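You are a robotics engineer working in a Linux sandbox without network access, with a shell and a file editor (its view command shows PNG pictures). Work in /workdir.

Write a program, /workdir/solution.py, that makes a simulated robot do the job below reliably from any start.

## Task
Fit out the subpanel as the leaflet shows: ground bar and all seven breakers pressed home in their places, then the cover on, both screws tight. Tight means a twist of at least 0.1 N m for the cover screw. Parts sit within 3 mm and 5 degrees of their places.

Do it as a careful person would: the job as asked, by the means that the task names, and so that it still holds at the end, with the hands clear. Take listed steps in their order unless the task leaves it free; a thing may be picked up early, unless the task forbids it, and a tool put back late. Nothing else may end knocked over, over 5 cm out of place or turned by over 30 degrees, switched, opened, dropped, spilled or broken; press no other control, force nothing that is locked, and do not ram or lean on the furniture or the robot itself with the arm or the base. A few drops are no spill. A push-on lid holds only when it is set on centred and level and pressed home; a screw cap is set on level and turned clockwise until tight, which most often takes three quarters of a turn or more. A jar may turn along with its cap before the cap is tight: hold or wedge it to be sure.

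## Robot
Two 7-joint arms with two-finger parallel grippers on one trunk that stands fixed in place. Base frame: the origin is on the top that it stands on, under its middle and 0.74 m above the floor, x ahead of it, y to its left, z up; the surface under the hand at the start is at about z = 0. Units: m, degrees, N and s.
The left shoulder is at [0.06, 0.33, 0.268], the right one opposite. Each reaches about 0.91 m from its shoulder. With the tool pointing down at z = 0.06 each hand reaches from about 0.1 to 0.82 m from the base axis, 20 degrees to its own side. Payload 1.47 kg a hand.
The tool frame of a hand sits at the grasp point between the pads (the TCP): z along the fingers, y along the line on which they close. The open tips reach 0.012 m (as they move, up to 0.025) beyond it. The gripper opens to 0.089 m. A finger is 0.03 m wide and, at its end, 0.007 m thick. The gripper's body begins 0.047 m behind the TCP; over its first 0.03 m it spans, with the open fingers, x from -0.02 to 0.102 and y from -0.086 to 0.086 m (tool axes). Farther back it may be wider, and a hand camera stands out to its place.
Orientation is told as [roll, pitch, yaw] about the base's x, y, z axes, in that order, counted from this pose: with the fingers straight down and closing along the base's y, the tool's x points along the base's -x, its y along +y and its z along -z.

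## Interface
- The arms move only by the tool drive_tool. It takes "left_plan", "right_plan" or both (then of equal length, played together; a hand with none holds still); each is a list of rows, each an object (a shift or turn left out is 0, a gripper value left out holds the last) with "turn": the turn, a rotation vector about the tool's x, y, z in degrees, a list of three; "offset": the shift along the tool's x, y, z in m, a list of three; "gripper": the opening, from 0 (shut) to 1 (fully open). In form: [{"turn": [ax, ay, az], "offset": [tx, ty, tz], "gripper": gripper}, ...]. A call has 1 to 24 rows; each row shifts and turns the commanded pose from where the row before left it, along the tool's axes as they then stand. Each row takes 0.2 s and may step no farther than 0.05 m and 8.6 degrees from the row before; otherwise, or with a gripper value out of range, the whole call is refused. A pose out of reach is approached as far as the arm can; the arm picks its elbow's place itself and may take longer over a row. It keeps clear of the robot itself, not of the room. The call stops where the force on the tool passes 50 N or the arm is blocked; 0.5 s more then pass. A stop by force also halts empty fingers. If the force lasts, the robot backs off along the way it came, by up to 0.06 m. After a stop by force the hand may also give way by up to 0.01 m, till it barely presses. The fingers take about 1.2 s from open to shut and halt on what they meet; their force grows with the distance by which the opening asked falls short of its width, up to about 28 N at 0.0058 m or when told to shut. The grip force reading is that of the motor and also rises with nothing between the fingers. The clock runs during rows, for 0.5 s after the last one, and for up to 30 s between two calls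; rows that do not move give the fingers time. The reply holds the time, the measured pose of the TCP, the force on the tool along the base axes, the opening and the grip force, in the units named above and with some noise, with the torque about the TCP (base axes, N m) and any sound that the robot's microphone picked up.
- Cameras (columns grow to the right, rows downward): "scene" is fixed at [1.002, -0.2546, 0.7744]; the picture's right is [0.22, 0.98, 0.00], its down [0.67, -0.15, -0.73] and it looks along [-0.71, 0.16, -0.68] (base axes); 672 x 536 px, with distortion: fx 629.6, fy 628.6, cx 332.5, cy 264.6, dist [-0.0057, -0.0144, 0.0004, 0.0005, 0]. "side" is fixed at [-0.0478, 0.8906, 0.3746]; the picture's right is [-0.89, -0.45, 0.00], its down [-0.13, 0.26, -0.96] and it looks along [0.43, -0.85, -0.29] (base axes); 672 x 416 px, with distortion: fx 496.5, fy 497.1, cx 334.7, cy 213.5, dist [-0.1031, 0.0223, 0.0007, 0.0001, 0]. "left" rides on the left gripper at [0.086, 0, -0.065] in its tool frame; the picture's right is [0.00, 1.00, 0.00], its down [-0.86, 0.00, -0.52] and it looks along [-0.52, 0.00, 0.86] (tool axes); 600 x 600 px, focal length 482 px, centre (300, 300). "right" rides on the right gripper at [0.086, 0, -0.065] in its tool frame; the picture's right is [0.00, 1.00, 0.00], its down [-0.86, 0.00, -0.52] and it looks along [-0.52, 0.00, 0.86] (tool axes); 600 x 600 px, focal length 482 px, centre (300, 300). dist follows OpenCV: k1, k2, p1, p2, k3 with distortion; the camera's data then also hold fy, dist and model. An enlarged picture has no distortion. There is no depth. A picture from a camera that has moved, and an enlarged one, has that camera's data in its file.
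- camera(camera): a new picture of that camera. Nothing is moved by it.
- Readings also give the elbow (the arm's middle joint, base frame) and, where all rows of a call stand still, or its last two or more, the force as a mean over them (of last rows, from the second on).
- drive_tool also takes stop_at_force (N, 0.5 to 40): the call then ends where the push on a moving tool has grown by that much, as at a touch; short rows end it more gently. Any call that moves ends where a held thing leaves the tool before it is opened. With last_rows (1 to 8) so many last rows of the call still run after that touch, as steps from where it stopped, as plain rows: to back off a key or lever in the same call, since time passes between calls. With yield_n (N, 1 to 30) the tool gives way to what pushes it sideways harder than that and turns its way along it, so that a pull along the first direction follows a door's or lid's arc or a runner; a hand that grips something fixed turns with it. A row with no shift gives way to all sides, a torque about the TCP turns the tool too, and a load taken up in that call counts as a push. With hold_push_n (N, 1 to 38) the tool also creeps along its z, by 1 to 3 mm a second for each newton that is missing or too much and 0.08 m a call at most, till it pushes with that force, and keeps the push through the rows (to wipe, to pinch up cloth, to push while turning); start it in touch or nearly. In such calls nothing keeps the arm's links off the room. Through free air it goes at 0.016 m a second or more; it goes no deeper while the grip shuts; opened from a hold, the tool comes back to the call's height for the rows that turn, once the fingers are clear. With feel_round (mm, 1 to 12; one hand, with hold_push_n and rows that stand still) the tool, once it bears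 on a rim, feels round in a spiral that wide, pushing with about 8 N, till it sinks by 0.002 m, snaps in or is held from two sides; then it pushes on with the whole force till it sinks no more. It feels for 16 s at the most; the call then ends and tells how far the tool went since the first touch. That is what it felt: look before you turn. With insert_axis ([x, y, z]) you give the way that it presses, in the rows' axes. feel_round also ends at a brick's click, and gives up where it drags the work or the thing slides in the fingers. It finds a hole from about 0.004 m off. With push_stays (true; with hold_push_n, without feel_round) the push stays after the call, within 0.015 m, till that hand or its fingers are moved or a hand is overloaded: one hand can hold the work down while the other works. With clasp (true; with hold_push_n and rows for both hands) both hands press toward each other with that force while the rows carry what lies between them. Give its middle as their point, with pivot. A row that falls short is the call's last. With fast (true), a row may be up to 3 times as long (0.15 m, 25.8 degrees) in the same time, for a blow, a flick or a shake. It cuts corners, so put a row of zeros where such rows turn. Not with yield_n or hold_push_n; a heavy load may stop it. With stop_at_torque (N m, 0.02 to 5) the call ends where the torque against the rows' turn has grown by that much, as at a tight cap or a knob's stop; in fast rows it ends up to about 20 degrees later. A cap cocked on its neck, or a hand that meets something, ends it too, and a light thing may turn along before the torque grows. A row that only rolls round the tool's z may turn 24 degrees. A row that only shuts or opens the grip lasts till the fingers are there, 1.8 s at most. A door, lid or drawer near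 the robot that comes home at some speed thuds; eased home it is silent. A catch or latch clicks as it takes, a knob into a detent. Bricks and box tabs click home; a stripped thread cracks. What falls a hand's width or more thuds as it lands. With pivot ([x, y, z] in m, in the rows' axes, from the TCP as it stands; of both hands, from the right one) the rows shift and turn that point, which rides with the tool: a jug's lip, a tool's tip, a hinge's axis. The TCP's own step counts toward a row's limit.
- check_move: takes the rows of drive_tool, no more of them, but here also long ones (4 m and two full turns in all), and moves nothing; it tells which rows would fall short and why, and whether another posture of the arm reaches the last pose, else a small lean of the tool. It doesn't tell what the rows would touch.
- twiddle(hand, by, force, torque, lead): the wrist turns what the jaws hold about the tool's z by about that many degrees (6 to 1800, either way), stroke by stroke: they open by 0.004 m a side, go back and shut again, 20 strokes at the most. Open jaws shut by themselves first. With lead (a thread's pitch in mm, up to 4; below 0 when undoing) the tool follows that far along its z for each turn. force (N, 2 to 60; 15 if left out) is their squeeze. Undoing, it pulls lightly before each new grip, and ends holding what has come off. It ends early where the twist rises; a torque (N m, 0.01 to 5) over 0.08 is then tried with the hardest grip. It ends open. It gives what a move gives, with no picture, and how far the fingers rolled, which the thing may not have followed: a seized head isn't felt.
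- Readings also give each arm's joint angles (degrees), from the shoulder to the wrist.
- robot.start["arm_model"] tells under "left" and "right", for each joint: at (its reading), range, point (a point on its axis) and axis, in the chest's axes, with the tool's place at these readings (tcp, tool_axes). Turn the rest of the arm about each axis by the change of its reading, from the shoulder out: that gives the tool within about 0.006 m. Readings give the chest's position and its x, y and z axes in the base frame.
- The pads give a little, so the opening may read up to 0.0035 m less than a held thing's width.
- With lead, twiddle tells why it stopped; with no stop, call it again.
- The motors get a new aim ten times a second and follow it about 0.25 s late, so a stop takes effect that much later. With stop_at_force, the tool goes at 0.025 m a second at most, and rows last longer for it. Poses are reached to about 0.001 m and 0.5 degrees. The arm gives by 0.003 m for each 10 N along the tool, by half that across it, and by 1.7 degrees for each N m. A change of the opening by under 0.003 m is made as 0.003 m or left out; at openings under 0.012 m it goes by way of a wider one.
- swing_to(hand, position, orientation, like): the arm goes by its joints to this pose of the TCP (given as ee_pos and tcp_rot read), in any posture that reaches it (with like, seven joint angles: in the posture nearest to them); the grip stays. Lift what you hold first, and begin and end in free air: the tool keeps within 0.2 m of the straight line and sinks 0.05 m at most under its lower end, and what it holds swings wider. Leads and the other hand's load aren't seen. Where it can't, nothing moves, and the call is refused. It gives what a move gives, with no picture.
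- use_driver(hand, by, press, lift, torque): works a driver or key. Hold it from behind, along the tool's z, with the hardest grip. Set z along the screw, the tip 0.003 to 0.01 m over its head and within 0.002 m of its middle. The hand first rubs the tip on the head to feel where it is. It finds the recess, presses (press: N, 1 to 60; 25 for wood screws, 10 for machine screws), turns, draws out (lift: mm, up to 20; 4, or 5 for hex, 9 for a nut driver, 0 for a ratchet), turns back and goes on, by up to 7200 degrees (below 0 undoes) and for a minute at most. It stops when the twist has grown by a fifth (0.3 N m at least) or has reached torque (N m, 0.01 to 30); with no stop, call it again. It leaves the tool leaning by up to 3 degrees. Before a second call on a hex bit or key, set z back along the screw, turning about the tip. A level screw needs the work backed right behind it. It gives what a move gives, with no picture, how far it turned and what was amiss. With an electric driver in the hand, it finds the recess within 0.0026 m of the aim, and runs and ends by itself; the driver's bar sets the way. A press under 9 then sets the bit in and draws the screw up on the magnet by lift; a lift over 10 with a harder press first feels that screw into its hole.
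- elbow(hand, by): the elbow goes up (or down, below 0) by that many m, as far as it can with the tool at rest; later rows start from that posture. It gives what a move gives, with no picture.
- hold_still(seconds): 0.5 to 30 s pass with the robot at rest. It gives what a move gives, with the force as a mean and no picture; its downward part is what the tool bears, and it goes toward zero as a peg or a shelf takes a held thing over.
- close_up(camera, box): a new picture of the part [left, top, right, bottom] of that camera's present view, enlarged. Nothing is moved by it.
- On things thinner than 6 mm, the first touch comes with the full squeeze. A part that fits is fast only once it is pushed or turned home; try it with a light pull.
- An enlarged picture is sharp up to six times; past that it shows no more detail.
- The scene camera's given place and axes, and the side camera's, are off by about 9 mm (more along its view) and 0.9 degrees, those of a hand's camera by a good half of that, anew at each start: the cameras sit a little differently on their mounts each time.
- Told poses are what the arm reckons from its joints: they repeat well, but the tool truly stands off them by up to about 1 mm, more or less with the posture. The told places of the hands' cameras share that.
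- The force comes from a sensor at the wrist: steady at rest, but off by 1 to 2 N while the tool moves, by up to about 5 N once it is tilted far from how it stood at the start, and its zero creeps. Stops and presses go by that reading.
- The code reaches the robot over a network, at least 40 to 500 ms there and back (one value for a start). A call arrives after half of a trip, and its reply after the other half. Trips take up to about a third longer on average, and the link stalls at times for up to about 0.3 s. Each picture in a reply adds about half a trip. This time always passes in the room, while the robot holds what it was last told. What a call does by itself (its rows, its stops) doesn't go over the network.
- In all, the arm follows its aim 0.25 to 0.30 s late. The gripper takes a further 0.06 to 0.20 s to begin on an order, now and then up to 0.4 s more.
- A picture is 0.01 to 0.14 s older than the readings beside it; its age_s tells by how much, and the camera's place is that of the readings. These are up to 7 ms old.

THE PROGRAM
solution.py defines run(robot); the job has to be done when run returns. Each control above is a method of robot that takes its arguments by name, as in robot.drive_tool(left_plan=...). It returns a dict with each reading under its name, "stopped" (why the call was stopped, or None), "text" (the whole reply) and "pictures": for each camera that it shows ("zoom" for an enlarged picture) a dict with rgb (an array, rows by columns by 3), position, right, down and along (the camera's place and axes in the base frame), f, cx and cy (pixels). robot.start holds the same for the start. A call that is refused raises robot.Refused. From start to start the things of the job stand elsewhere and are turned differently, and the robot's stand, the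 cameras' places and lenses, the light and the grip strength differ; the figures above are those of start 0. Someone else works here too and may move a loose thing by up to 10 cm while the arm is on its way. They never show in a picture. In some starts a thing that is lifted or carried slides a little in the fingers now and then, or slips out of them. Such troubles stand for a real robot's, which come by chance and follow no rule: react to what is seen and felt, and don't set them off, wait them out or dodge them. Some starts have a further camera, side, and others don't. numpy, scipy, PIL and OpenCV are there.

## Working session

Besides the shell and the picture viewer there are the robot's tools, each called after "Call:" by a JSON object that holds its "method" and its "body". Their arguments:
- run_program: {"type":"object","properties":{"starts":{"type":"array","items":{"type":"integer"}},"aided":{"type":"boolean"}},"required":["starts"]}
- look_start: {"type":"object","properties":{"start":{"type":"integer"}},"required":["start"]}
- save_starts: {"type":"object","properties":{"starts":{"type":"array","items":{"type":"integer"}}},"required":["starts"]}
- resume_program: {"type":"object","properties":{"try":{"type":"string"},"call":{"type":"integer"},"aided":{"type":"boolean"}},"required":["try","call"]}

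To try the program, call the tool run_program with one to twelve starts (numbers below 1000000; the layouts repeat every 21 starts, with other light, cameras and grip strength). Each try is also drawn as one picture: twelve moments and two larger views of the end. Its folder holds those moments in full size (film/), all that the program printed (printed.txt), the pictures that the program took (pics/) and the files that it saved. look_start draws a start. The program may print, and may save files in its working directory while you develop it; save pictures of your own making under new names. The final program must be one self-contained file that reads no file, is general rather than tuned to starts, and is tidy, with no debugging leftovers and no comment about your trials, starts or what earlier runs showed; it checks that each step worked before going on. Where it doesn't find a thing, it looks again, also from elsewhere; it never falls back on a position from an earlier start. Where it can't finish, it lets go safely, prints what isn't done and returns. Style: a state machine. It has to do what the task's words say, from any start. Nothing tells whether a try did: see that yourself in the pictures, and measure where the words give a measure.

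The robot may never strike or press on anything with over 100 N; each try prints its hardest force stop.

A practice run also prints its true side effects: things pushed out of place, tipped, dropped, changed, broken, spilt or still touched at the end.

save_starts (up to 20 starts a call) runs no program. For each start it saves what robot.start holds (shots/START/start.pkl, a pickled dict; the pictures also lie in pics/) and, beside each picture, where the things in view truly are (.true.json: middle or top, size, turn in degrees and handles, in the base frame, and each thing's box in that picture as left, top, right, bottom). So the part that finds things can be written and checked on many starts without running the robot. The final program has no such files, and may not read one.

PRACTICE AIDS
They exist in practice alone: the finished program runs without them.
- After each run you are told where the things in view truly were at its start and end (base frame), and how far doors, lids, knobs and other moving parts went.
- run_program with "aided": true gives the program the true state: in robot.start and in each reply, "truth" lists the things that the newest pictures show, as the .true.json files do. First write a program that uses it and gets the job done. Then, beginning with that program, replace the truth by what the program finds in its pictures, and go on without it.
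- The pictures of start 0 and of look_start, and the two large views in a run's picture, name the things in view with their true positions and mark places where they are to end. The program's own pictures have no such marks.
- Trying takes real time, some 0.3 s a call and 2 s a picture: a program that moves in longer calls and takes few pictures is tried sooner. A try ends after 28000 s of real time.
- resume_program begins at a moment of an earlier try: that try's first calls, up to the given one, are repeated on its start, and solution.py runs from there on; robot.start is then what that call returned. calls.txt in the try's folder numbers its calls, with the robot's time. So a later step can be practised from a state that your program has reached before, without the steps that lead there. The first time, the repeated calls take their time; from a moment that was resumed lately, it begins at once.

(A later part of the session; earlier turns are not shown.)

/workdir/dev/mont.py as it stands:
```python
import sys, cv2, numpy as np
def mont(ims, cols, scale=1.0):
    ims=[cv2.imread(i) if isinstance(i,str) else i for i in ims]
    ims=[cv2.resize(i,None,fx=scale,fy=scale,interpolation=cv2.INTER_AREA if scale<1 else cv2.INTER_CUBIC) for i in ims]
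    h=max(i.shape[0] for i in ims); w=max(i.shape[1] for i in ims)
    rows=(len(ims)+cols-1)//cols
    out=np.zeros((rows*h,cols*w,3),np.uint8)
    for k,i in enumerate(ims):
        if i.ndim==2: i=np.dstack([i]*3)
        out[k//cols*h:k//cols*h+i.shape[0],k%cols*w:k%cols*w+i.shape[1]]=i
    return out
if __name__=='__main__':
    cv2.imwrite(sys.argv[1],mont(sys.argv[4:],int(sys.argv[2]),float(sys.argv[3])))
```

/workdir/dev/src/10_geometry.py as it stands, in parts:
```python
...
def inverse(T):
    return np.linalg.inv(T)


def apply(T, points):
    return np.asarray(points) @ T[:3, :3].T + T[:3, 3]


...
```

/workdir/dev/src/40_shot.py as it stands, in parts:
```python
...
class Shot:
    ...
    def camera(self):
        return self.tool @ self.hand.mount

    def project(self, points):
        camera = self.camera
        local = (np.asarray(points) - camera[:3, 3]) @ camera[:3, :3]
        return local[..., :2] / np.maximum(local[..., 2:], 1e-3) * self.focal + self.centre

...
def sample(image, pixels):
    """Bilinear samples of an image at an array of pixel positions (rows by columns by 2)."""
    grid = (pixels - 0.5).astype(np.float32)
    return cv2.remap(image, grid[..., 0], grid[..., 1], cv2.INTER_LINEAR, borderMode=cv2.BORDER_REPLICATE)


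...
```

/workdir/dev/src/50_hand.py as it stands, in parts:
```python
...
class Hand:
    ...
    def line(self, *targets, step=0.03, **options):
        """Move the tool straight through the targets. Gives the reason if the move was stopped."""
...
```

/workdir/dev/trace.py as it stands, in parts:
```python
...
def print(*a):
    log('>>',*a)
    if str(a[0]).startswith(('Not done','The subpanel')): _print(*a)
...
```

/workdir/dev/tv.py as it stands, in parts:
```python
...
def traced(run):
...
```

```bash
cd /workdir/dev; cat src/60_job.py
```

```text
# ------------------------------------------------------------------------------------------------
# The job, as a state machine
# ------------------------------------------------------------------------------------------------

class Step(NamedTuple):
    kind: str
    place: str
    seat: np.ndarray        # in the panel's frame
    clear: float = 0.018    # the height above the seat at which the part touches nothing yet
    yaws: tuple = (0,)      # the turns in which it fits


def slot(number):
    return shift(0, 0.098 - (number - 1) * SLOT_PITCH, 0.012)


STEPS = [Step("bar", "on its holder", shift(-0.062, 0, 0.030), 0.02, (0, 180)),
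         Step("red", "in slots 1 and 2", slot(1.5)),
         *(Step(colour, f"in slot {number}", slot(number))
           for number, colour in enumerate(("yellow", "yellow", "blue", "green", "yellow", "blue"), 3)),
         Step("cover", "on the box", shift(z=RIM_HEIGHT), 0.03),
         *(Step("screw", f"in the {corner} corner", shift(x, y, 0.04), 0.026, tuple(range(0, 360, 45)))
           for corner, (x, y) in zip(("near", "far"), BOSSES))]

LEAST_SHARE = {"cover": 0.5, "screw": 0.7, "bar": 0.65}       # of a thing's edges that a close view has to show
STANDING = spread(1.5, 1.5, 1, 0.15, 0.15, 0.3)
APPROACH = 0.085


class Job:
    """Each state is a method that does one step, checks it and gives the next state.

    find_panel -> survey -> calibrate -> choose
    choose -> (search) -> inspect -> pick -> regrip ... -> carry -> seat_... -> check -> choose
    choose -> tighten -> ... -> finish

    A Setback in any state leads to recover, and too many of them in a row to give_up.
    """

    def __init__(self, robot):
        link = Link(robot)
        self.hands = [Worker(link, "left"), Worker(link, "right")]
        self.world = World([hand.arm.shoulder for hand in self.hands])
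        for hand, partner in zip(self.hands, self.hands[::-1]):
            hand.world, hand.partner = self.world, partner
        self.fitters = []           # the hands that reach the panel
        self.steps = list(STEPS)
        self.untightened = []
        self.resume = self.find_panel
        self.setbacks = self.handovers = 0
        self.overview = self.target = self.clutter = self.seat = self.fitter = self.last_seen = None
        self.missed, self.mistaken = [], []

    def run(self):
        state = self.find_panel
        while state:
            try:
                state = state()
            except Setback as setback:
                print(f"Setback: {setback}.")
                self.setbacks += 1
                state = self.recover if self.setbacks <= 14 else self.give_up

    @property
    def step(self):
        return self.steps[0]

    @property
    def holder(self):
        return next((hand for hand in self.hands if hand.load), None)

    # ---- Getting to know the bench

    def find_panel(self):
        shots = []
        for y in (0.2, -0.2, 0.55, -0.55):
            hand = go_and_see([self.hands[y < 0]], (0.33 + 0.01 * (self.setbacks % 5), y, 0), 0.45)
            if not hand:
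                continue
            shots.append(hand.look())
            for panel in search("panel", shots, np.array([(0.1, -0.75), (0.62, 0.75)]), self.world.blockers()):
                if go_and_see([hand], panel.middle * (1, 1, 0), 0.45):
                    area = panel.middle[:2] + [[-0.04], [0.04]]
                    self.world.panel = next(iter(search("panel", [hand.look()], area, self.world.blockers())), None)
                if self.world.panel:
                    away = {hand: np.linalg.norm((panel.middle - hand.arm.shoulder)[:2]) for hand in self.hands}
                    self.fitters = [hand for hand in self.hands if away[hand] < max(0.66, min(away.values()) + MM)]
                    self.resume = self.survey
                    return self.survey
        raise Setback("the panel is not in sight")

    def survey(self):
        world = self.world
        self.overview = Survey(world, self.fitters, world.panel.middle + (0.15, 0, 0))
        behind = world.panel.middle[:2] + np.array([(0.09, -0.15), (0.32, 0.15)])
        while self.overview.extend():
            world.leaflet = None
            found = search("leaflet", self.overview.shots, behind, world.blockers())
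            world.leaflet = found[0] if found else None
        if world.leaflet is None:
            raise Setback("the leaflet is not in sight")
        self.resume = self.calibrate
        return self.calibrate

    def calibrate(self):
        world, panels = self.world, []
        for hand in self.fitters:
            hand.mount = CAMERA_MOUNT.copy()
            shots = views_of_panel(hand)
            T, share = calibrate(hand, world.panel.T, shots, world.blockers(without=world.panel))
            if len(shots) < 3 or share < 0.6:
                raise Setback(f"the {hand.name} camera could not be set by the panel")
            panels.append(T)
        world.panel.T = between(panels[0], panels[-1], 0.5)
        for kind in ("cover", *BREAKERS, "bar", "block", "screw"):
            self.take_stock(kind, self.overview.shots, world.work_area())
        self.resume = self.choose
        return self.choose

    def take_stock(self, kind, shots, area):
        """Add the things of this kind that the pictures show, as far as some are missing."""
        missing = max(sum(step.kind == kind for step in self.steps), kind == "block") - len(self.world.all_of(kind))
        if missing > 0:
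            masked = [(T, SHAPES["screw"].boxes) for T in self.mistaken if kind == "screw"]
            self.world.loose += search(kind, shots, area, self.world.blockers() + masked, missing)

    def refresh(self, shot, near):
        """Bring what is known of the things near a place up to date with this picture."""
        world, gone = self.world, []
        for thing in [thing for thing in world.loose if thing.kind in HOLDS]:
            others = world.blockers(without=thing)
            corners = apply(thing.T, corners_of(thing.shape.bounds))
            in_view = shot.sees(corners, Solids(others)).mean() > 0.7
            if thing is self.target or (in_view and np.linalg.norm(thing.middle - near) < 0.14):
                T, share = fit(thing.shape, thing.T, [shot], others=others)
                if share > LEAST_SHARE.get(thing.kind, 0.6):
                    thing.T = T
                    thing.settle([shot], others)
                elif thing is self.target or thing.kind != "screw":
                    gone.append(thing)
        for thing in gone:
            world.loose.remove(thing)
        for thing in gone:
            self.take_stock(thing.kind, [shot], thing.middle[:2] + [[-0.14], [0.14]])
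            self.last_seen = thing.middle

    # ---- Getting hold of a part

    def choose(self):
        if not self.steps:
            return self.tighten if self.untightened else self.finish
        things = self.world.all_of(self.step.kind)
        if not things:
            return self.search
        costs = [min((plan.cost for plan in self.pick_plans(thing, [])), default=np.inf) for thing in things]
        self.target, self.handovers = things[int(np.argmin(costs))], 0
        return self.inspect

    def pick_plans(self, thing, clutter):
        """The ways to pick the thing up; those like one that has failed come last."""
        plans = [plan for hand in self.fitters for plan in ways_to_pick(hand, thing, clutter, self.fitters)]
        return [plan._replace(cost=plan.cost + 1.5 * sum(distance(T, thing.T @ plan.grasp.G) < 0.012
                                                         and angle_between(T, thing.T @ plan.grasp.G) < 12
                                                         for T in self.missed)) for plan in plans]

    def search(self):
        kind = self.step.kind
        survey = Survey(self.world, self.fitters, self.last_seen)
        while survey.extend():
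            self.take_stock(kind, survey.shots[-1:], self.world.work_area())
            if self.world.all_of(kind):
                return self.choose
        self.mistaken = []
        raise Setback(f"no {NAMES.get(kind, kind)} is in sight")

    def inspect(self):
        thing = self.target
        away = {"cover": 0.36, "screw": 0.2}.get(thing.kind, 0.23)
        hand = go_and_see(self.fitters, thing.middle, away) or go_and_see(self.fitters, thing.middle, away + 0.1)
        if not hand:
            raise Setback(f"there is no view of the {thing.name}")
        shot = hand.look()
        self.refresh(shot, thing.middle)
        if thing not in self.world.loose:
            if thing.kind == "screw":
                self.mistaken.append(thing.T)
            raise Setback(f"the {thing.name} is not where it was seen")
        self.clutter = clutter_near(thing.middle, shot, self.world.blockers())
        return self.pick

    def pick(self):
        thing, world = self.target, self.world
        _, hand, grasp, posture = cheapest(self.pick_plans(thing, self.clutter), f"pick up the {thing.name}")
        self.missed.append(thing.T @ grasp.G)
        hand.grip(grasp.opening)
        hand.travel(posture)
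        T, share = fit(thing.shape, thing.T, [hand.look_at(thing)], others=world.blockers(without=thing))
        if share < 0.45 or distance(T, thing.T) > 5 * MM or angle_between(T, thing.T) > 8:
            raise Setback(f"the {thing.name} does not lie as it did")
        thing.T = T
        hand.close_in(raised(T @ grasp.G, HOVER), T @ grasp.G)
        hand.close_on(thing, grasp)
        world.loose.remove(thing)
        self.last_seen = thing.middle
        hand.way_out = raised(hand.tool, HOVER + 0.02)
        hand.back_out()
        return self.regrip

    def regrip(self):
        """Pass the part from hand to hand until it is held as it has to be fitted."""
        giver, taker = self.holder, self.holder.partner
        thing, holds = giver.load, HOLDS[giver.load.kind]
        if giver in self.fitters:
            giver.look_at_load()
            if holds.is_final(giver.grasp):
                return self.carry
        grasps = holds.beside(giver.grasp, holds.final) if taker in self.fitters else []
        grasps = grasps or holds.beside(giver.grasp, holds.vices)
        if not grasps or self.handovers > 4:
            return self.set_down
        self.handovers += 1
        posture, plan = plan_meeting(giver, taker, grasps)
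        grasp = plan.grasp
        taker.grip(grasp.opening)
        giver.travel(posture)
        if giver in self.fitters:
            giver.look_at_load()
        taker.travel(plan.posture, meeting=True)
        thing.T = giver.held
        if taker in self.fitters:
            giver.locate_load(taker.look_at(thing))
        if not holds.beside(giver.grasp, [grasp], 1.5 * MM):
            raise Setback(f"the {thing.name} has shifted in the {giver.name} hand")
        taker.close_in(thing.T @ grasp.G @ shift(z=-HOVER), thing.T @ grasp.G)
        taker.close_on(thing, grasp)
        taker.way_out, giver.way_out = None, giver.tool @ shift(z=-HOVER)
        giver.let_go()
        return self.regrip

    def set_down(self):
        """Lay the load down in the open, where it can be picked up in a better way."""
        hand = self.holder
        thing = hand.load
        for target, posture in places_to_set_down(hand)[:6]:
            hand.travel(posture)
            place = apply(target @ inverse(hand.grasp.G), thing.shape.middle)
            litter = clutter_near(place, hand.look(), self.world.blockers() + [(hand.held, thing.shape.boxes)])
            if Solids([(np.eye(4), litter)]).gap_to_points(place) > thing.shape.radius + 0.025:
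                hand.way_out = raised(target, HOVER + 0.02)
                hand.feel(raised(target, 4 * MM))
                hand.feel(raised(target, -1 * MM), 2.0, 1 * MM)
                self.world.loose.append(hand.let_go())
                thing.T, self.last_seen = thing.shape.settled(thing.T), place
                return self.choose
        raise Setback(f"there is no room to set the {thing.name} down")

    # ---- Fitting a part

    def panel_in(self, shot, thing):
        """The panel's pose as this picture shows it. Errors of arm and camera are then the same for the thing."""
        panel = self.world.panel
        return fit(panel.shape, panel.T, [shot], STANDING, radii=(6, 4, 2.5, 2), others=[thing.solid])[0]

    def aim(self):
        """Look at the load and at its seat. Gives the tool's pose that seats it."""
        hand = self.fitter
        thing = hand.load
        thing.T = hand.held
        shot = hand.look()
        hand.locate_load(hand.look_at(thing) if thing.kind == "screw" else shot)
        if not HOLDS[thing.kind].is_final(hand.grasp):
            raise Setback(f"the {thing.name} has shifted in the {hand.name} hand")
        return self.panel_in(shot, thing) @ self.seat @ hand.grasp.G

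    def carry(self):
        """Bring the part right above its seat."""
        hand, step, world = self.holder, self.step, self.world
        seats = np.array([step.seat @ turn("z", yaw) for yaw in step.yaws])
        targets = world.panel.T @ seats @ hand.grasp.G
        postures, costs = hand.postures(raised(targets, APPROACH), Solids(world.obstacles()), targets)
        if not np.isfinite(costs.min()):
            raise Setback(f"the {hand.name} hand does not reach the place of the {hand.load.name}")
        self.fitter, self.seat = hand, seats[costs.argmin()]
        hand.travel(postures[costs.argmin()])
        target = self.aim()
        hand.close_in(raised(target, APPROACH), raised(target, step.clear))
        return {"bar": self.seat_bar, "cover": self.seat_cover, "screw": self.seat_screw}.get(step.kind, self.seat_breaker)

    def seat_breaker(self):
        hand, target = self.fitter, self.aim()
        hand.move(raised(target, self.step.clear))
        if hand.feel(target, 5.0, 2 * MM) > 3.5 * MM:
            raise Setback(f"the {hand.load.name} does not enter its slot")
        if not (hand.press() or hand.press(38.0)):
            raise Setback(f"the {hand.load.name} has not snapped in")
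        hand.move(raised(hand.tool, 8 * MM * 0 + 0.0))
        hand.let_go()
        return self.check

    def seat_bar(self):
        """Thread it onto its pins, leaning away from the wall, and let it slide down."""
        hand, target = self.fitter, self.aim()
        pins = target @ inverse(self.seat @ hand.grasp.G) @ shift(*self.seat[:3, 3]) @ shift(z=8 * MM)
        leaning = pins @ turn("y", BAR_LEAN) @ inverse(pins) @ raised(target, 8 * MM)
        hand.move(raised(leaning, 6 * MM))
        if hand.feel(raised(leaning, -3 * MM), 2.0, 0.5 * MM) > 1.5 * MM:
            raise Setback("the ground bar does not find its pins")
        hand.grasp = hand.grasp._replace(play=4 * MM)
        hand.let_go()
        return self.press_bar

    def press_bar(self):
        hand, thing = self.fitter, self.target
        top = self.world.panel.T @ self.step.seat @ shift(6 * MM, 0, 17 * MM + tip_reach(0))
        targets = np.array([top @ turn("z", way) @ DOWN for way in (0, 180)])
        postures, costs = hand.postures(raised(targets, APPROACH), Solids(self.world.obstacles()), targets)
        target = targets[costs.argmin()]
        hand.grip(0)
        hand.travel(postures[costs.argmin()])
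        hand.way_out = hand.tool
        hand.move(raised(target, 0.02))
        if hand.feel(target, 4.0, 1.5 * MM) > 5 * MM:
            raise Setback("the ground bar is not down on its pins")
        snapped = hand.press() or hand.press(38.0)
        hand.back_out()
        if not snapped:
            raise Setback("the ground bar has not snapped in")
        return self.check

    def seat_cover(self):
        """Lower it, then shift it on the rim until its holes lie over the bosses."""
        hand, target = self.fitter, self.aim()
        thing = hand.load
        hand.move(raised(target, self.step.clear))
        if hand.feel(raised(target, -0.5 * MM), 7.0, 3 * MM) > 3 * MM:
            raise Setback("the cover does not come down on the rim")
        for _ in range(5):
            shot = hand.look()
            seat = self.panel_in(shot, thing) @ self.seat
            thing.T = fit(thing.shape, seat, [shot], radii=(12, 8, 5, 3, 2), others=[self.world.panel.solid])[0]
            if hole_error(thing.T, seat) < 0.5 * MM:
                break
            start, end = hand.tool, seat @ inverse(thing.T) @ hand.tool
            hand.line(raised(start, 1.5 * MM), raised(end, 1.5 * MM), end)
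        hand.let_go()
        return self.check

    def seat_screw(self):
        """Stand it in its hole. It is turned once both are in."""
        hand, target = self.fitter, self.aim()
        hand.move(raised(target, self.step.clear))
        if hand.feel(raised(target, 5 * MM), 2.5, 1 * MM) > 6 * MM:
            raise Setback("the screw does not find its hole")
        hand.let_go()
        return self.check

    def check(self):
        hand, thing, step, world = self.fitter, self.target, self.step, self.world
        thing.T = world.panel.T @ self.seat
        hand.grip(0.05)
        if step.kind in ("bar", "cover"):
            go_and_see([hand], thing.middle, 0.22 if step.kind == "bar" else 0.36)
        shot = hand.look()
        panel = self.panel_in(shot, thing)
        seat = raised(panel @ self.seat, 7 * MM * (step.kind == "screw"))
        T, share = fit(thing.shape, seat, [shot], spread(3, 3, 2, 2, 2, 3), others=[(panel, world.panel.shape.boxes)])
        if share < 0.4 or distance(T, seat) > 2.5 * MM or angle_between(T, seat) > 4:
            raise Setback(f"the {thing.name} does not sit {step.place}")
        if step.kind == "screw":
            self.untightened.append(step)
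        else:
            world.panel.shape = world.panel.shape.joined(thing.shape, inverse(panel) @ T)
        print(f"The {thing.name} is {step.place}.")
        self.steps.pop(0)
        self.setbacks, self.missed, self.last_seen = 0, [], None
        return self.choose

    def tighten(self):
        step, world = self.untightened[0], self.world
        head = world.panel.T @ step.seat @ shift(z=21.2 * MM + tip_reach(10.5 * MM))
        targets = np.array([head @ turn("z", yaw) @ DOWN for yaw in range(0, 360, 30)])
        plans = []
        for hand in self.fitters:
            postures, costs = hand.postures(raised(targets, HOVER), Solids(world.obstacles()), targets)
            plans += [Plan(cost + q[6] ** 2, hand, target, q) for cost, target, q in zip(costs, targets, postures)]
        _, hand, target, posture = cheapest(plans, "reach the screw")
        hand.grip(0.024)
        hand.travel(posture)
        screw = Thing("screw", raised(world.panel.T @ step.seat, 7 * MM))
        target = self.panel_in(hand.look(), screw) @ inverse(world.panel.T) @ target
        hand.close_in(raised(target, HOVER), target)
        for _ in range(3):
            reply = hand.link.call("twiddle", hand=hand.name, by=1800, force=15, torque=0.15, lead=0.02)
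            hand.aim = None
            if reply["stopped"]:
                break
        hand.grip(0.024)
        hand.back_out()
        hand.look_at(screw)
        if not reply["stopped"] or "torque asked" not in reply["stopped"]:
            raise Setback(f"the screw {step.place} has not come tight")
        print(f"The screw {step.place} is tight.")
        self.untightened.pop(0)
        self.setbacks = 0
        return self.choose

    # ---- Ending, and what to do after a setback

    def finish(self):
        for hand in self.hands:
            hand.park()
        print("The subpanel is fitted out.")

    def recover(self):
        """Get the hands out of close quarters, and find out what they still hold."""
        for hand in self.hands:
            if hand.load and not hand.still_holds():
                self.last_seen = hand.held[:3, 3]
                hand.load = hand.grasp = None
        if all(hand.load for hand in self.hands):
            next(hand for hand in self.hands if hand.way_out is not None).let_go()
        for hand in self.hands:
            hand.back_out()
        return self.regrip if self.holder else self.resume

    def give_up(self):
        for step in self.steps:
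            print(f"Not done: the {NAMES.get(step.kind, step.kind)} {step.place}.")
        for step in self.untightened:
            print(f"Not done: tightening the screw {step.place}.")


BAR_LEAN = 9


def hole_error(T, seat):
    holes = np.c_[BOSSES, (0, 0)]
    return np.linalg.norm((apply(T, holes) - apply(seat, holes))[:, :2], axis=1).max()


def run(robot):
    Job(robot).run()
```

```bash
cd /workdir/dev; cat d6.py; cat lib.py; cat snap.py; cat tv.py
```

```text
from tv import *
# head geometry check on a good final-grasp picture
get,S,F=traced('019_start6'); bar=SHAPES['bar']
for c in (72,78,53,42):
    s,fs=get(c); T,sh=fit(bar,fs[0][3],[s],spread(2,2,2,2,2,2),radii=(8,5,3,2)); print(c,sh,pstr(inverse(fs[0][3])@T))
    e=Edges(s,bar,T,4,Solids([(T,bar.boxes)])); p=apply(inverse(T),e.point)*1000; sl=e.slope@T[:3,:3]; d=e.miss[:,None]*sl[:,:2]/(sl[:,:2]**2).sum(1,keepdims=True)*1000
    hd=np.abs(p[:,0])<4; hd&=np.abs(p[:,1])<52; k=np.round(p[:,1]/13.1+3.5)
    if hd.any():
        for kk in np.unique(k[hd]):
            m=hd&(k==kk); o=(p[m,:2]-[0,(kk-3.5)*13.1])/3.1; print('  head',kk,m.sum(),'dr',np.median((d[m]*o).sum(1)).round(2),'dxy',(2*d[m].mean(0)).round(2))
"""dev loader: execs the source parts into one namespace"""
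import glob,os,sys,pickle
sys.path.insert(0,'/workdir/dev')
for _f in sorted(glob.glob('/workdir/dev/src/*.py')):
    exec(compile(open(_f).read(),_f,'exec'))
from mont import mont
LEAFLET_LEAN=29.8
np.set_printoptions(suppress=True,linewidth=200,precision=2)
class FakeHand:
    def __init__(s,name): s.name=name; s.mount=CAMERA_MOUNT.copy()
def overlay(shot,items,scale=1.5,gamma=0.8,crop=None):
    im=cv2.resize((255*(shot.rgb[:,:,::-1]/255.)**gamma).astype(np.uint8),None,fx=scale,fy=scale,interpolation=cv2.INTER_CUBIC)
    for k,(shape,T) in enumerate(items):
        X=apply(T,shape.marks_from(apply(inverse(T),shot.camera[:3,3]))[:,:3]); ok=shot.sees(X,Solids([(T,shape.boxes)]),0)
        for u in shot.project(X[ok]): cv2.circle(im,tuple((u*scale*16-8).astype(int).tolist()),18,[(255,0,255),(255,255,0),(0,0,255)][k%3],-1,cv2.LINE_AA,4)
    return im
def wire(im,shot,T,boxes,scale=1.5,col=(0,255,0)):
    for b in boxes:
        u=shot.project(apply(T,corners_of(b)))*scale
        for i,j in itertools.combinations(range(8),2):
            if i^j in(1,2,4): cv2.line(im,tuple(u[i].astype(int).tolist()),tuple(u[j].astype(int).tolist()),col,1,cv2.LINE_AA)
    return im
def pstr(T): return f"{T[:3,3]*1000} rpy{Rotation.from_matrix(T[:3,:3]).as_euler('xyz',degrees=True)}"
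def view_pose(target,dist,yaw,tilt=0):
    C=shift(*target)@turn('z',yaw)@turn('y',31.05-tilt)@DOWN@pose(CAMERA_MOUNT[:3,:3])@shift(z=-dist)
    return C@inverse(CAMERA_MOUNT)
def best_q(h,T):
    out=[]
    for sw in(0,.5,-.5,1,-1,1.5,-1.5):
        q,ok=h.arm.solve(T[None],h.arm.seeds(T[None],sw))
        if ok[0]: out.append((h.arm.strain(q)[0]+0.02*np.abs(q[0]-h.q).sum(),q[0]))
    c,q=min(out,key=lambda a:a[0],default=(np.inf,None)); return q if np.isfinite(c) else None
def go(h,T):
    q=best_q(h,T)
    if q is None: print('NO POSTURE',pstr(T)); return False
    try: s=h.swing(q)
    except Setback as e: print(e); return False
    if s or np.abs(h.q-q).max()>0.3: print(h.name,'go',s,'dq',np.degrees(h.q-q),'q',np.degrees(h.q).round(0))
    return True
def brief(h,r,tag=''):
    extra=[l for l in r['text'].split('\n') if not l.startswith(('left_','right_','chest','time_s','left joints','right joints'))]
    print(tag,'t',r.get('time_s'),pstr(h.tool@DOWN),'F',h.reading('wrist_force'),'M',h.reading('torque'),'open',h.opening,h.reading('gripper_force'),extra)
SHOTS=[]
_look=Hand.look
def _l(self,*a,**k):
    s=_look(self,*a,**k); SHOTS.append(dict(rgb=s.rgb,f=s.focal,cx=s.centre[0],cy=s.centre[1],tool=s.tool,opening=self.opening,robot=(s.robot.axes,s.robot.centre,s.robot.half),hand=self.name,mount=self.mount.copy(),t=self.link.readings['time_s'])); return s
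Hand.look=_l
def save_shots(): pickle.dump(SHOTS,open('shots.pkl','wb'))
def load_shots(d,last_mount=True):
    P=pickle.load(open(d+'/shots.pkl','rb')); H={h:FakeHand(h) for h in('left','right')}; out=[]
    for p in P:
        if last_mount: H[p['hand']].mount=p['mount']
        R=(p['tool']@CAMERA_MOUNT)[:3,:3]
        out.append(Shot(dict(p,right=R[:,0],down=R[:,1],along=R[:,2]),H[p['hand']],p['tool'][:3,3],p['opening']))
        if 'robot' in p: out[-1].robot.axes,out[-1].robot.centre,out[-1].robot.half=p['robot']
    return out

def calib_views(h,P,az):
    shots=[]
    for tg,d,yaw,tilt in [((0,0,0),.40,180,0),((0,-.07,0),.36,200,-10),((-.015,.06,0),.34,180,25),((0,0,0),.36,90,-5),((0,0,0),.34,-100,35)]:
        if go(h,view_pose(apply(P,tg),d,yaw+az,tilt)): shots.append(h.look())
    P,sh=calibrate(h,P,shots); print(pstr(P),sh,pstr(inverse(CAMERA_MOUNT)@h.mount)); return P
def best_fit(shape,cands,shots,**k):
    T,sh=max((fit(shape,T,shots,**k) for T in cands),key=lambda a:a[1]); print('fit',pstr(T),round(sh,2)); return T
def first_go(h,Ts):
    c=[(h.arm.strain(q[None])[0],i) for i,q in enumerate(best_q(h,T) for T in Ts) if q is not None]
    i=min(c)[1]; go(h,Ts[i]); return i
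def sheet(S,out='/workdir/v/a.png',cols=4,size=400,items=None):
    ims=[cv2.resize(s.rgb[:,:,::-1] if hasattr(s,'rgb') else s,(size,size),interpolation=cv2.INTER_AREA) for s in S]
    ims=[np.ascontiguousarray(im) for im in ims]
    for k,im in enumerate(ims): cv2.putText(im,str(k if items is None else items[k]),(4,16),0,.5,(0,255,255),1,cv2.LINE_AA)
    while len(ims)%cols: ims.append(np.zeros_like(ims[0]))
    cv2.imwrite(out,np.vstack([np.hstack(ims[i:i+cols]) for i in range(0,len(ims),cols)]))

_swing=Hand.swing
def _sw(self,q):
    q0=self.q
    try: r=_swing(self,q)
    except Setback:
        path=np.linspace(q0,q,13); pts=self.arm.layout(path)[0][:,:3,3]
        print('REFUSED',self.name,np.degrees(q0).round(),'->',np.degrees(q).round(),'from',pts[0],'to',pts[-1],'bow',np.linalg.norm(pts-np.linspace(pts[0],pts[-1],13),axis=1).max().round(2),'zmin',pts[:,2].min().round(3)); raise
    if np.abs(self.q-q).max()>.45: print('swing',self.name,np.degrees(q-q0).round(),'off',np.degrees(self.q-q).round())
    return r
Hand.swing=_sw
from tv import *
class FakeRobot:
    class Refused(Exception): pass
    def __init__(s,start): s.start=start
def job_at(run,c=None):
    d=f'/workdir/runs/{run}'; SN=pickle.load(open(d+'/snap.pkl','rb')); c=max(SN) if c is None else c
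    job=Job(FakeRobot(pickle.load(open(d+'/start.pkl','rb'))))
    src=open('/workdir/dev/trace.py').read(); ns=dict(globals()); exec(src[src.index('def _restore'):src.index('_SNAP={}')],ns); ns['_restore'](job,SN[c][1])
    if 'readings' in SN[c][1]: job.hands[0].link.readings=SN[c][1]['readings']
    return job
"""tv.py run call [call..] : traced pictures with their fits"""
from lib import *
def traced(run):
    d=f'/workdir/runs/{run}'; S,F,tr=pickle.load(open(d+'/trace.pkl','rb')); out={}
    files=sorted(glob.glob(d+'/pics/*.png'),key=lambda f:int(os.path.basename(f).split('_')[0]))[-len(S):]
    def get(c):
        p=next(s for s in S if s['call']==c); h=FakeHand(p['hand']); h.mount=p['mount']
        f=files[[s['call'] for s in S].index(c)]; R=(p['tool']@CAMERA_MOUNT)[:3,:3]
        s=Shot(dict(p,rgb=cv2.imread(f)[:,:,::-1].copy(),right=R[:,0],down=R[:,1],along=R[:,2]),h,p['tool'][:3,3],p['opening']); s.robot.axes,s.robot.centre,s.robot.half=p['robot']; s.opening=p['opening']
        return s,[f for f in F if f[0]==c]
    return get,S,F
if __name__=='__main__':
    get,S,F=traced(sys.argv[1]); ims=[]; cs=[int(a) for a in sys.argv[2:] if a.isdigit()]; full='full' in sys.argv
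    for c in cs:
        s,fs=get(c); fs={f[1]:f for f in fs[::-1]}.values()
        sc=1200/s.size[0]; im=overlay(s,[] if 'raw' in sys.argv else [(SHAPES.get(k,SHAPES['panel']),T2) for _,k,T,T2,w in fs],sc,0.7)
        main=[f for f in fs if f[1]!='panel+' and f[1]!='panel']
        if main and not full:
            u=s.project(apply(main[0][3],corners_of(SHAPES[main[0][1]].bounds)))*sc; m=(u.min(0)+u.max(0))/2; r=int(min(max(np.ptp(u,axis=0).max()*.62,150),600)); m=np.clip(m,r,1200-r).astype(int); im=im[m[1]-r:m[1]+r,m[0]-r:m[0]+r]
        ims.append(im)
    n=len(cs); cols=min(n,3) if n<=6 else 4; sheet(ims,cols=cols,size={1:900,2:750,3:600,4:450}[cols],items=cs)
```

```bash
cd /workdir/dev; cat > d6.py <<'E'
from tv import *
get,S,F=traced('019_start6'); bar=SHAPES['bar']
rows=[]
for c in (72,78,53,42):
    s,fs=get(c); T=fs[0][3]
    y,x=np.meshgrid(np.arange(-60,60,.08),np.arange(-9,9,.08))
    P=apply(T,np.stack([x,y,0*x+16],-1)*MM)
    im=sample(s.rgb,s.project(P))
    im=np.ascontiguousarray(im[:,:,::-1])
    for yy in range(-55,56,5): cv2.line(im,(int((yy+60)/.08),0),(int((yy+60)/.08),12 if yy%10 else 24),(0,0,255),1)
    rows.append(im)
cv2.imwrite('/workdir/v/a.png',np.vstack(rows))
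E
python d6.py
```

```text
(no output)
```

View /workdir/v/a.png

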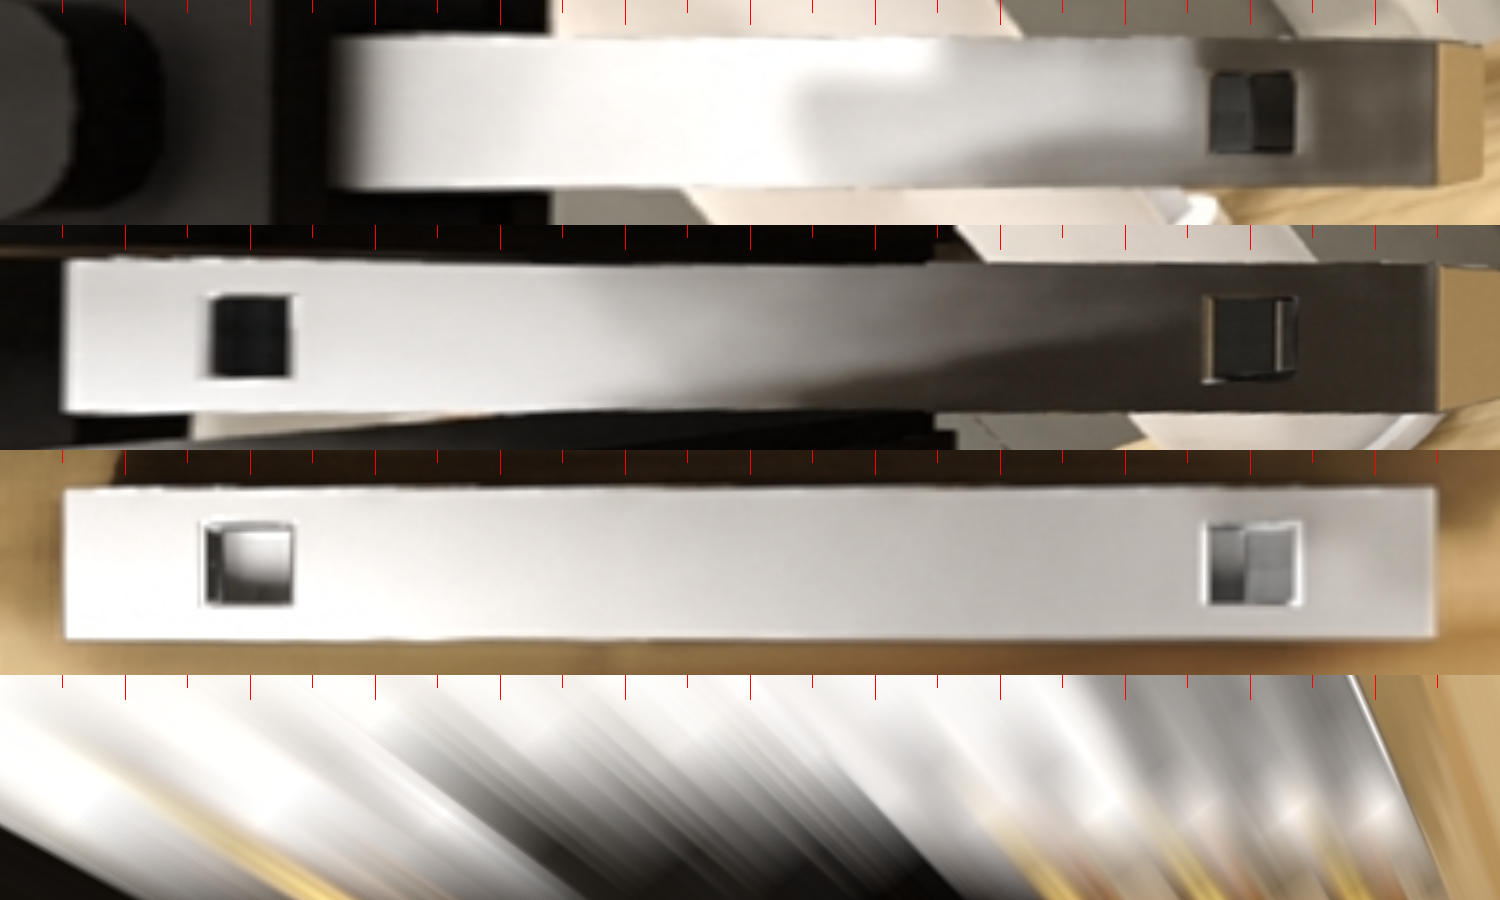

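```bash
cd /workdir; for r in 019_start0 019_start1 019_start6; do echo $r; grep "fit" runs/$r/log.txt | grep bar | head -20; done
```

```text
019_start0
   fit refresh bar pic55 share 1.00 d[ 0.7  0.2 -0. ] a0.1
   fit pick bar pic58 share 0.95 d[ 0.4  0.2 -0. ] a0.1
   fit locate_load bar pic63 share 0.96 d[-0.3  0.1 -1.4] a1.0
   fit locate_load bar pic66 share 0.89 d[ 0.5 -0.   1.2] a0.6
   fit locate_load bar pic68 share 0.91 d[-0.9 -1.7 -1.8] a0.7
   fit locate_load bar pic74 share 0.83 d[-0.3 -0.7 -1.5] a3.3
   fit locate_load bar pic80 share 0.76 d[ 0.2 -0.7 -1.7] a1.7
   fit locate_load bar pic82 share 0.36 d[0.1 1.1 1.9] a3.1
   fit locate_load bar pic82 share 0.23 d[ 0.6  0.2 -0.1] a1.6
   fit locate_load bar pic82 share 0.41 d[0.  0.9 1.8] a0.6
   fit locate_load bar pic82 share 0.34 d[ 0.5 -1.  -2. ] a1.7
   fit locate_load bar pic82 share 0.29 d[-0.1  0.4  0.9] a2.1
   fit locate_load bar pic82 share 0.32 d[ 0.8 -0.9 -2.4] a0.6
   fit locate_load bar pic88 share 0.84 d[-3.4  1.7  4.4] a1.5
   fit locate_load bar pic91 share 0.81 d[3.1 2.8 2.2] a1.0
   fit locate_load bar pic93 share 0.90 d[ 1.8  0.  -0.3] a3.7
   fit locate_load bar pic99 share 0.85 d[-0.5  1.2 -0.8] a1.5
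   fit locate_load bar pic102 share 0.85 d[-0.3  1.3  5.5] a5.6
   fit locate_load bar pic103 share 0.89 d[-0.  -0.6  0.1] a0.7
   fit locate_load bar pic106 share 0.58 d[-1.1  6.1 -2.9] a3.5
019_start1
019_start6
   fit refresh bar pic34 share 1.00 d[-0.5 -0.4 -0. ] a0.1
   fit pick bar pic37 share 0.99 d[-0.7  0.3  0. ] a0.1
   fit locate_load bar pic42 share 1.00 d[ 0.2  0.3 -1. ] a0.8
   fit refresh bar pic48 share 0.45 d[ 0.7 -0.  -0. ] a0.1
   fit refresh bar pic50 share 1.00 d[-0.4  0.1  0. ] a0.1
   fit pick bar pic53 share 1.00 d[0.1 0.1 0. ] a0.1
   fit locate_load bar pic58 share 0.98 d[ 0.3  0.4 -0.6] a0.2
   fit locate_load bar pic61 share 1.00 d[ 0.1  0.4 -1. ] a0.3
   fit locate_load bar pic72 share 0.98 d[ 0.7 -0.6 -0.6] a0.3
   fit locate_load bar pic78 share 1.00 d[-0.7 -1.2 -0.6] a0.3
```

```bash
cd /workdir/dev; cat > d6.py <<'E'
from tv import *
bar=SHAPES['bar']
rows=[]
for run,c in (('019_start0',55),('019_start0',58),('019_start0',63),('019_start0',103),('019_start6',34),('019_start6',37)):
  get,S,F=traced(run)
  s,fs=get(c); T=fs[0][3]
  eye=apply(inverse(T),s.camera[:3,3]); print(run,c,eye*1000)
  y,x=np.meshgrid(np.arange(-60,60,.08),np.arange(-9,9,.08))
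  if abs(eye[0])>abs(eye[2]): P=np.stack([0*x+6*np.sign(eye[0]),y,x+8],-1)
  else: P=np.stack([x,y,0*x+16*(eye[2]>0)],-1)
  im=sample(s.rgb,s.project(apply(T,P*MM)))
  im=np.ascontiguousarray(im[:,:,::-1])
  for yy in range(-55,56,5): cv2.line(im,(int((yy+60)/.08),0),(int((yy+60)/.08),12 if yy%10 else 24),(0,0,255),1)
  rows.append(im)
cv2.imwrite('/workdir/v/a.png',np.vstack(rows))
E
python d6.py
```

```text
019_start0 55 [231.79   0.85  11.3 ]
019_start0 58 [148.94 -84.37  11.67]
019_start0 63 [ 90.64 -84.11  11.5 ]
019_start0 103 [ 3.66 96.5  87.76]
019_start6 34 [  -7.88 -223.53  132.65]
019_start6 37 [143.31  90.3   10.38]
```

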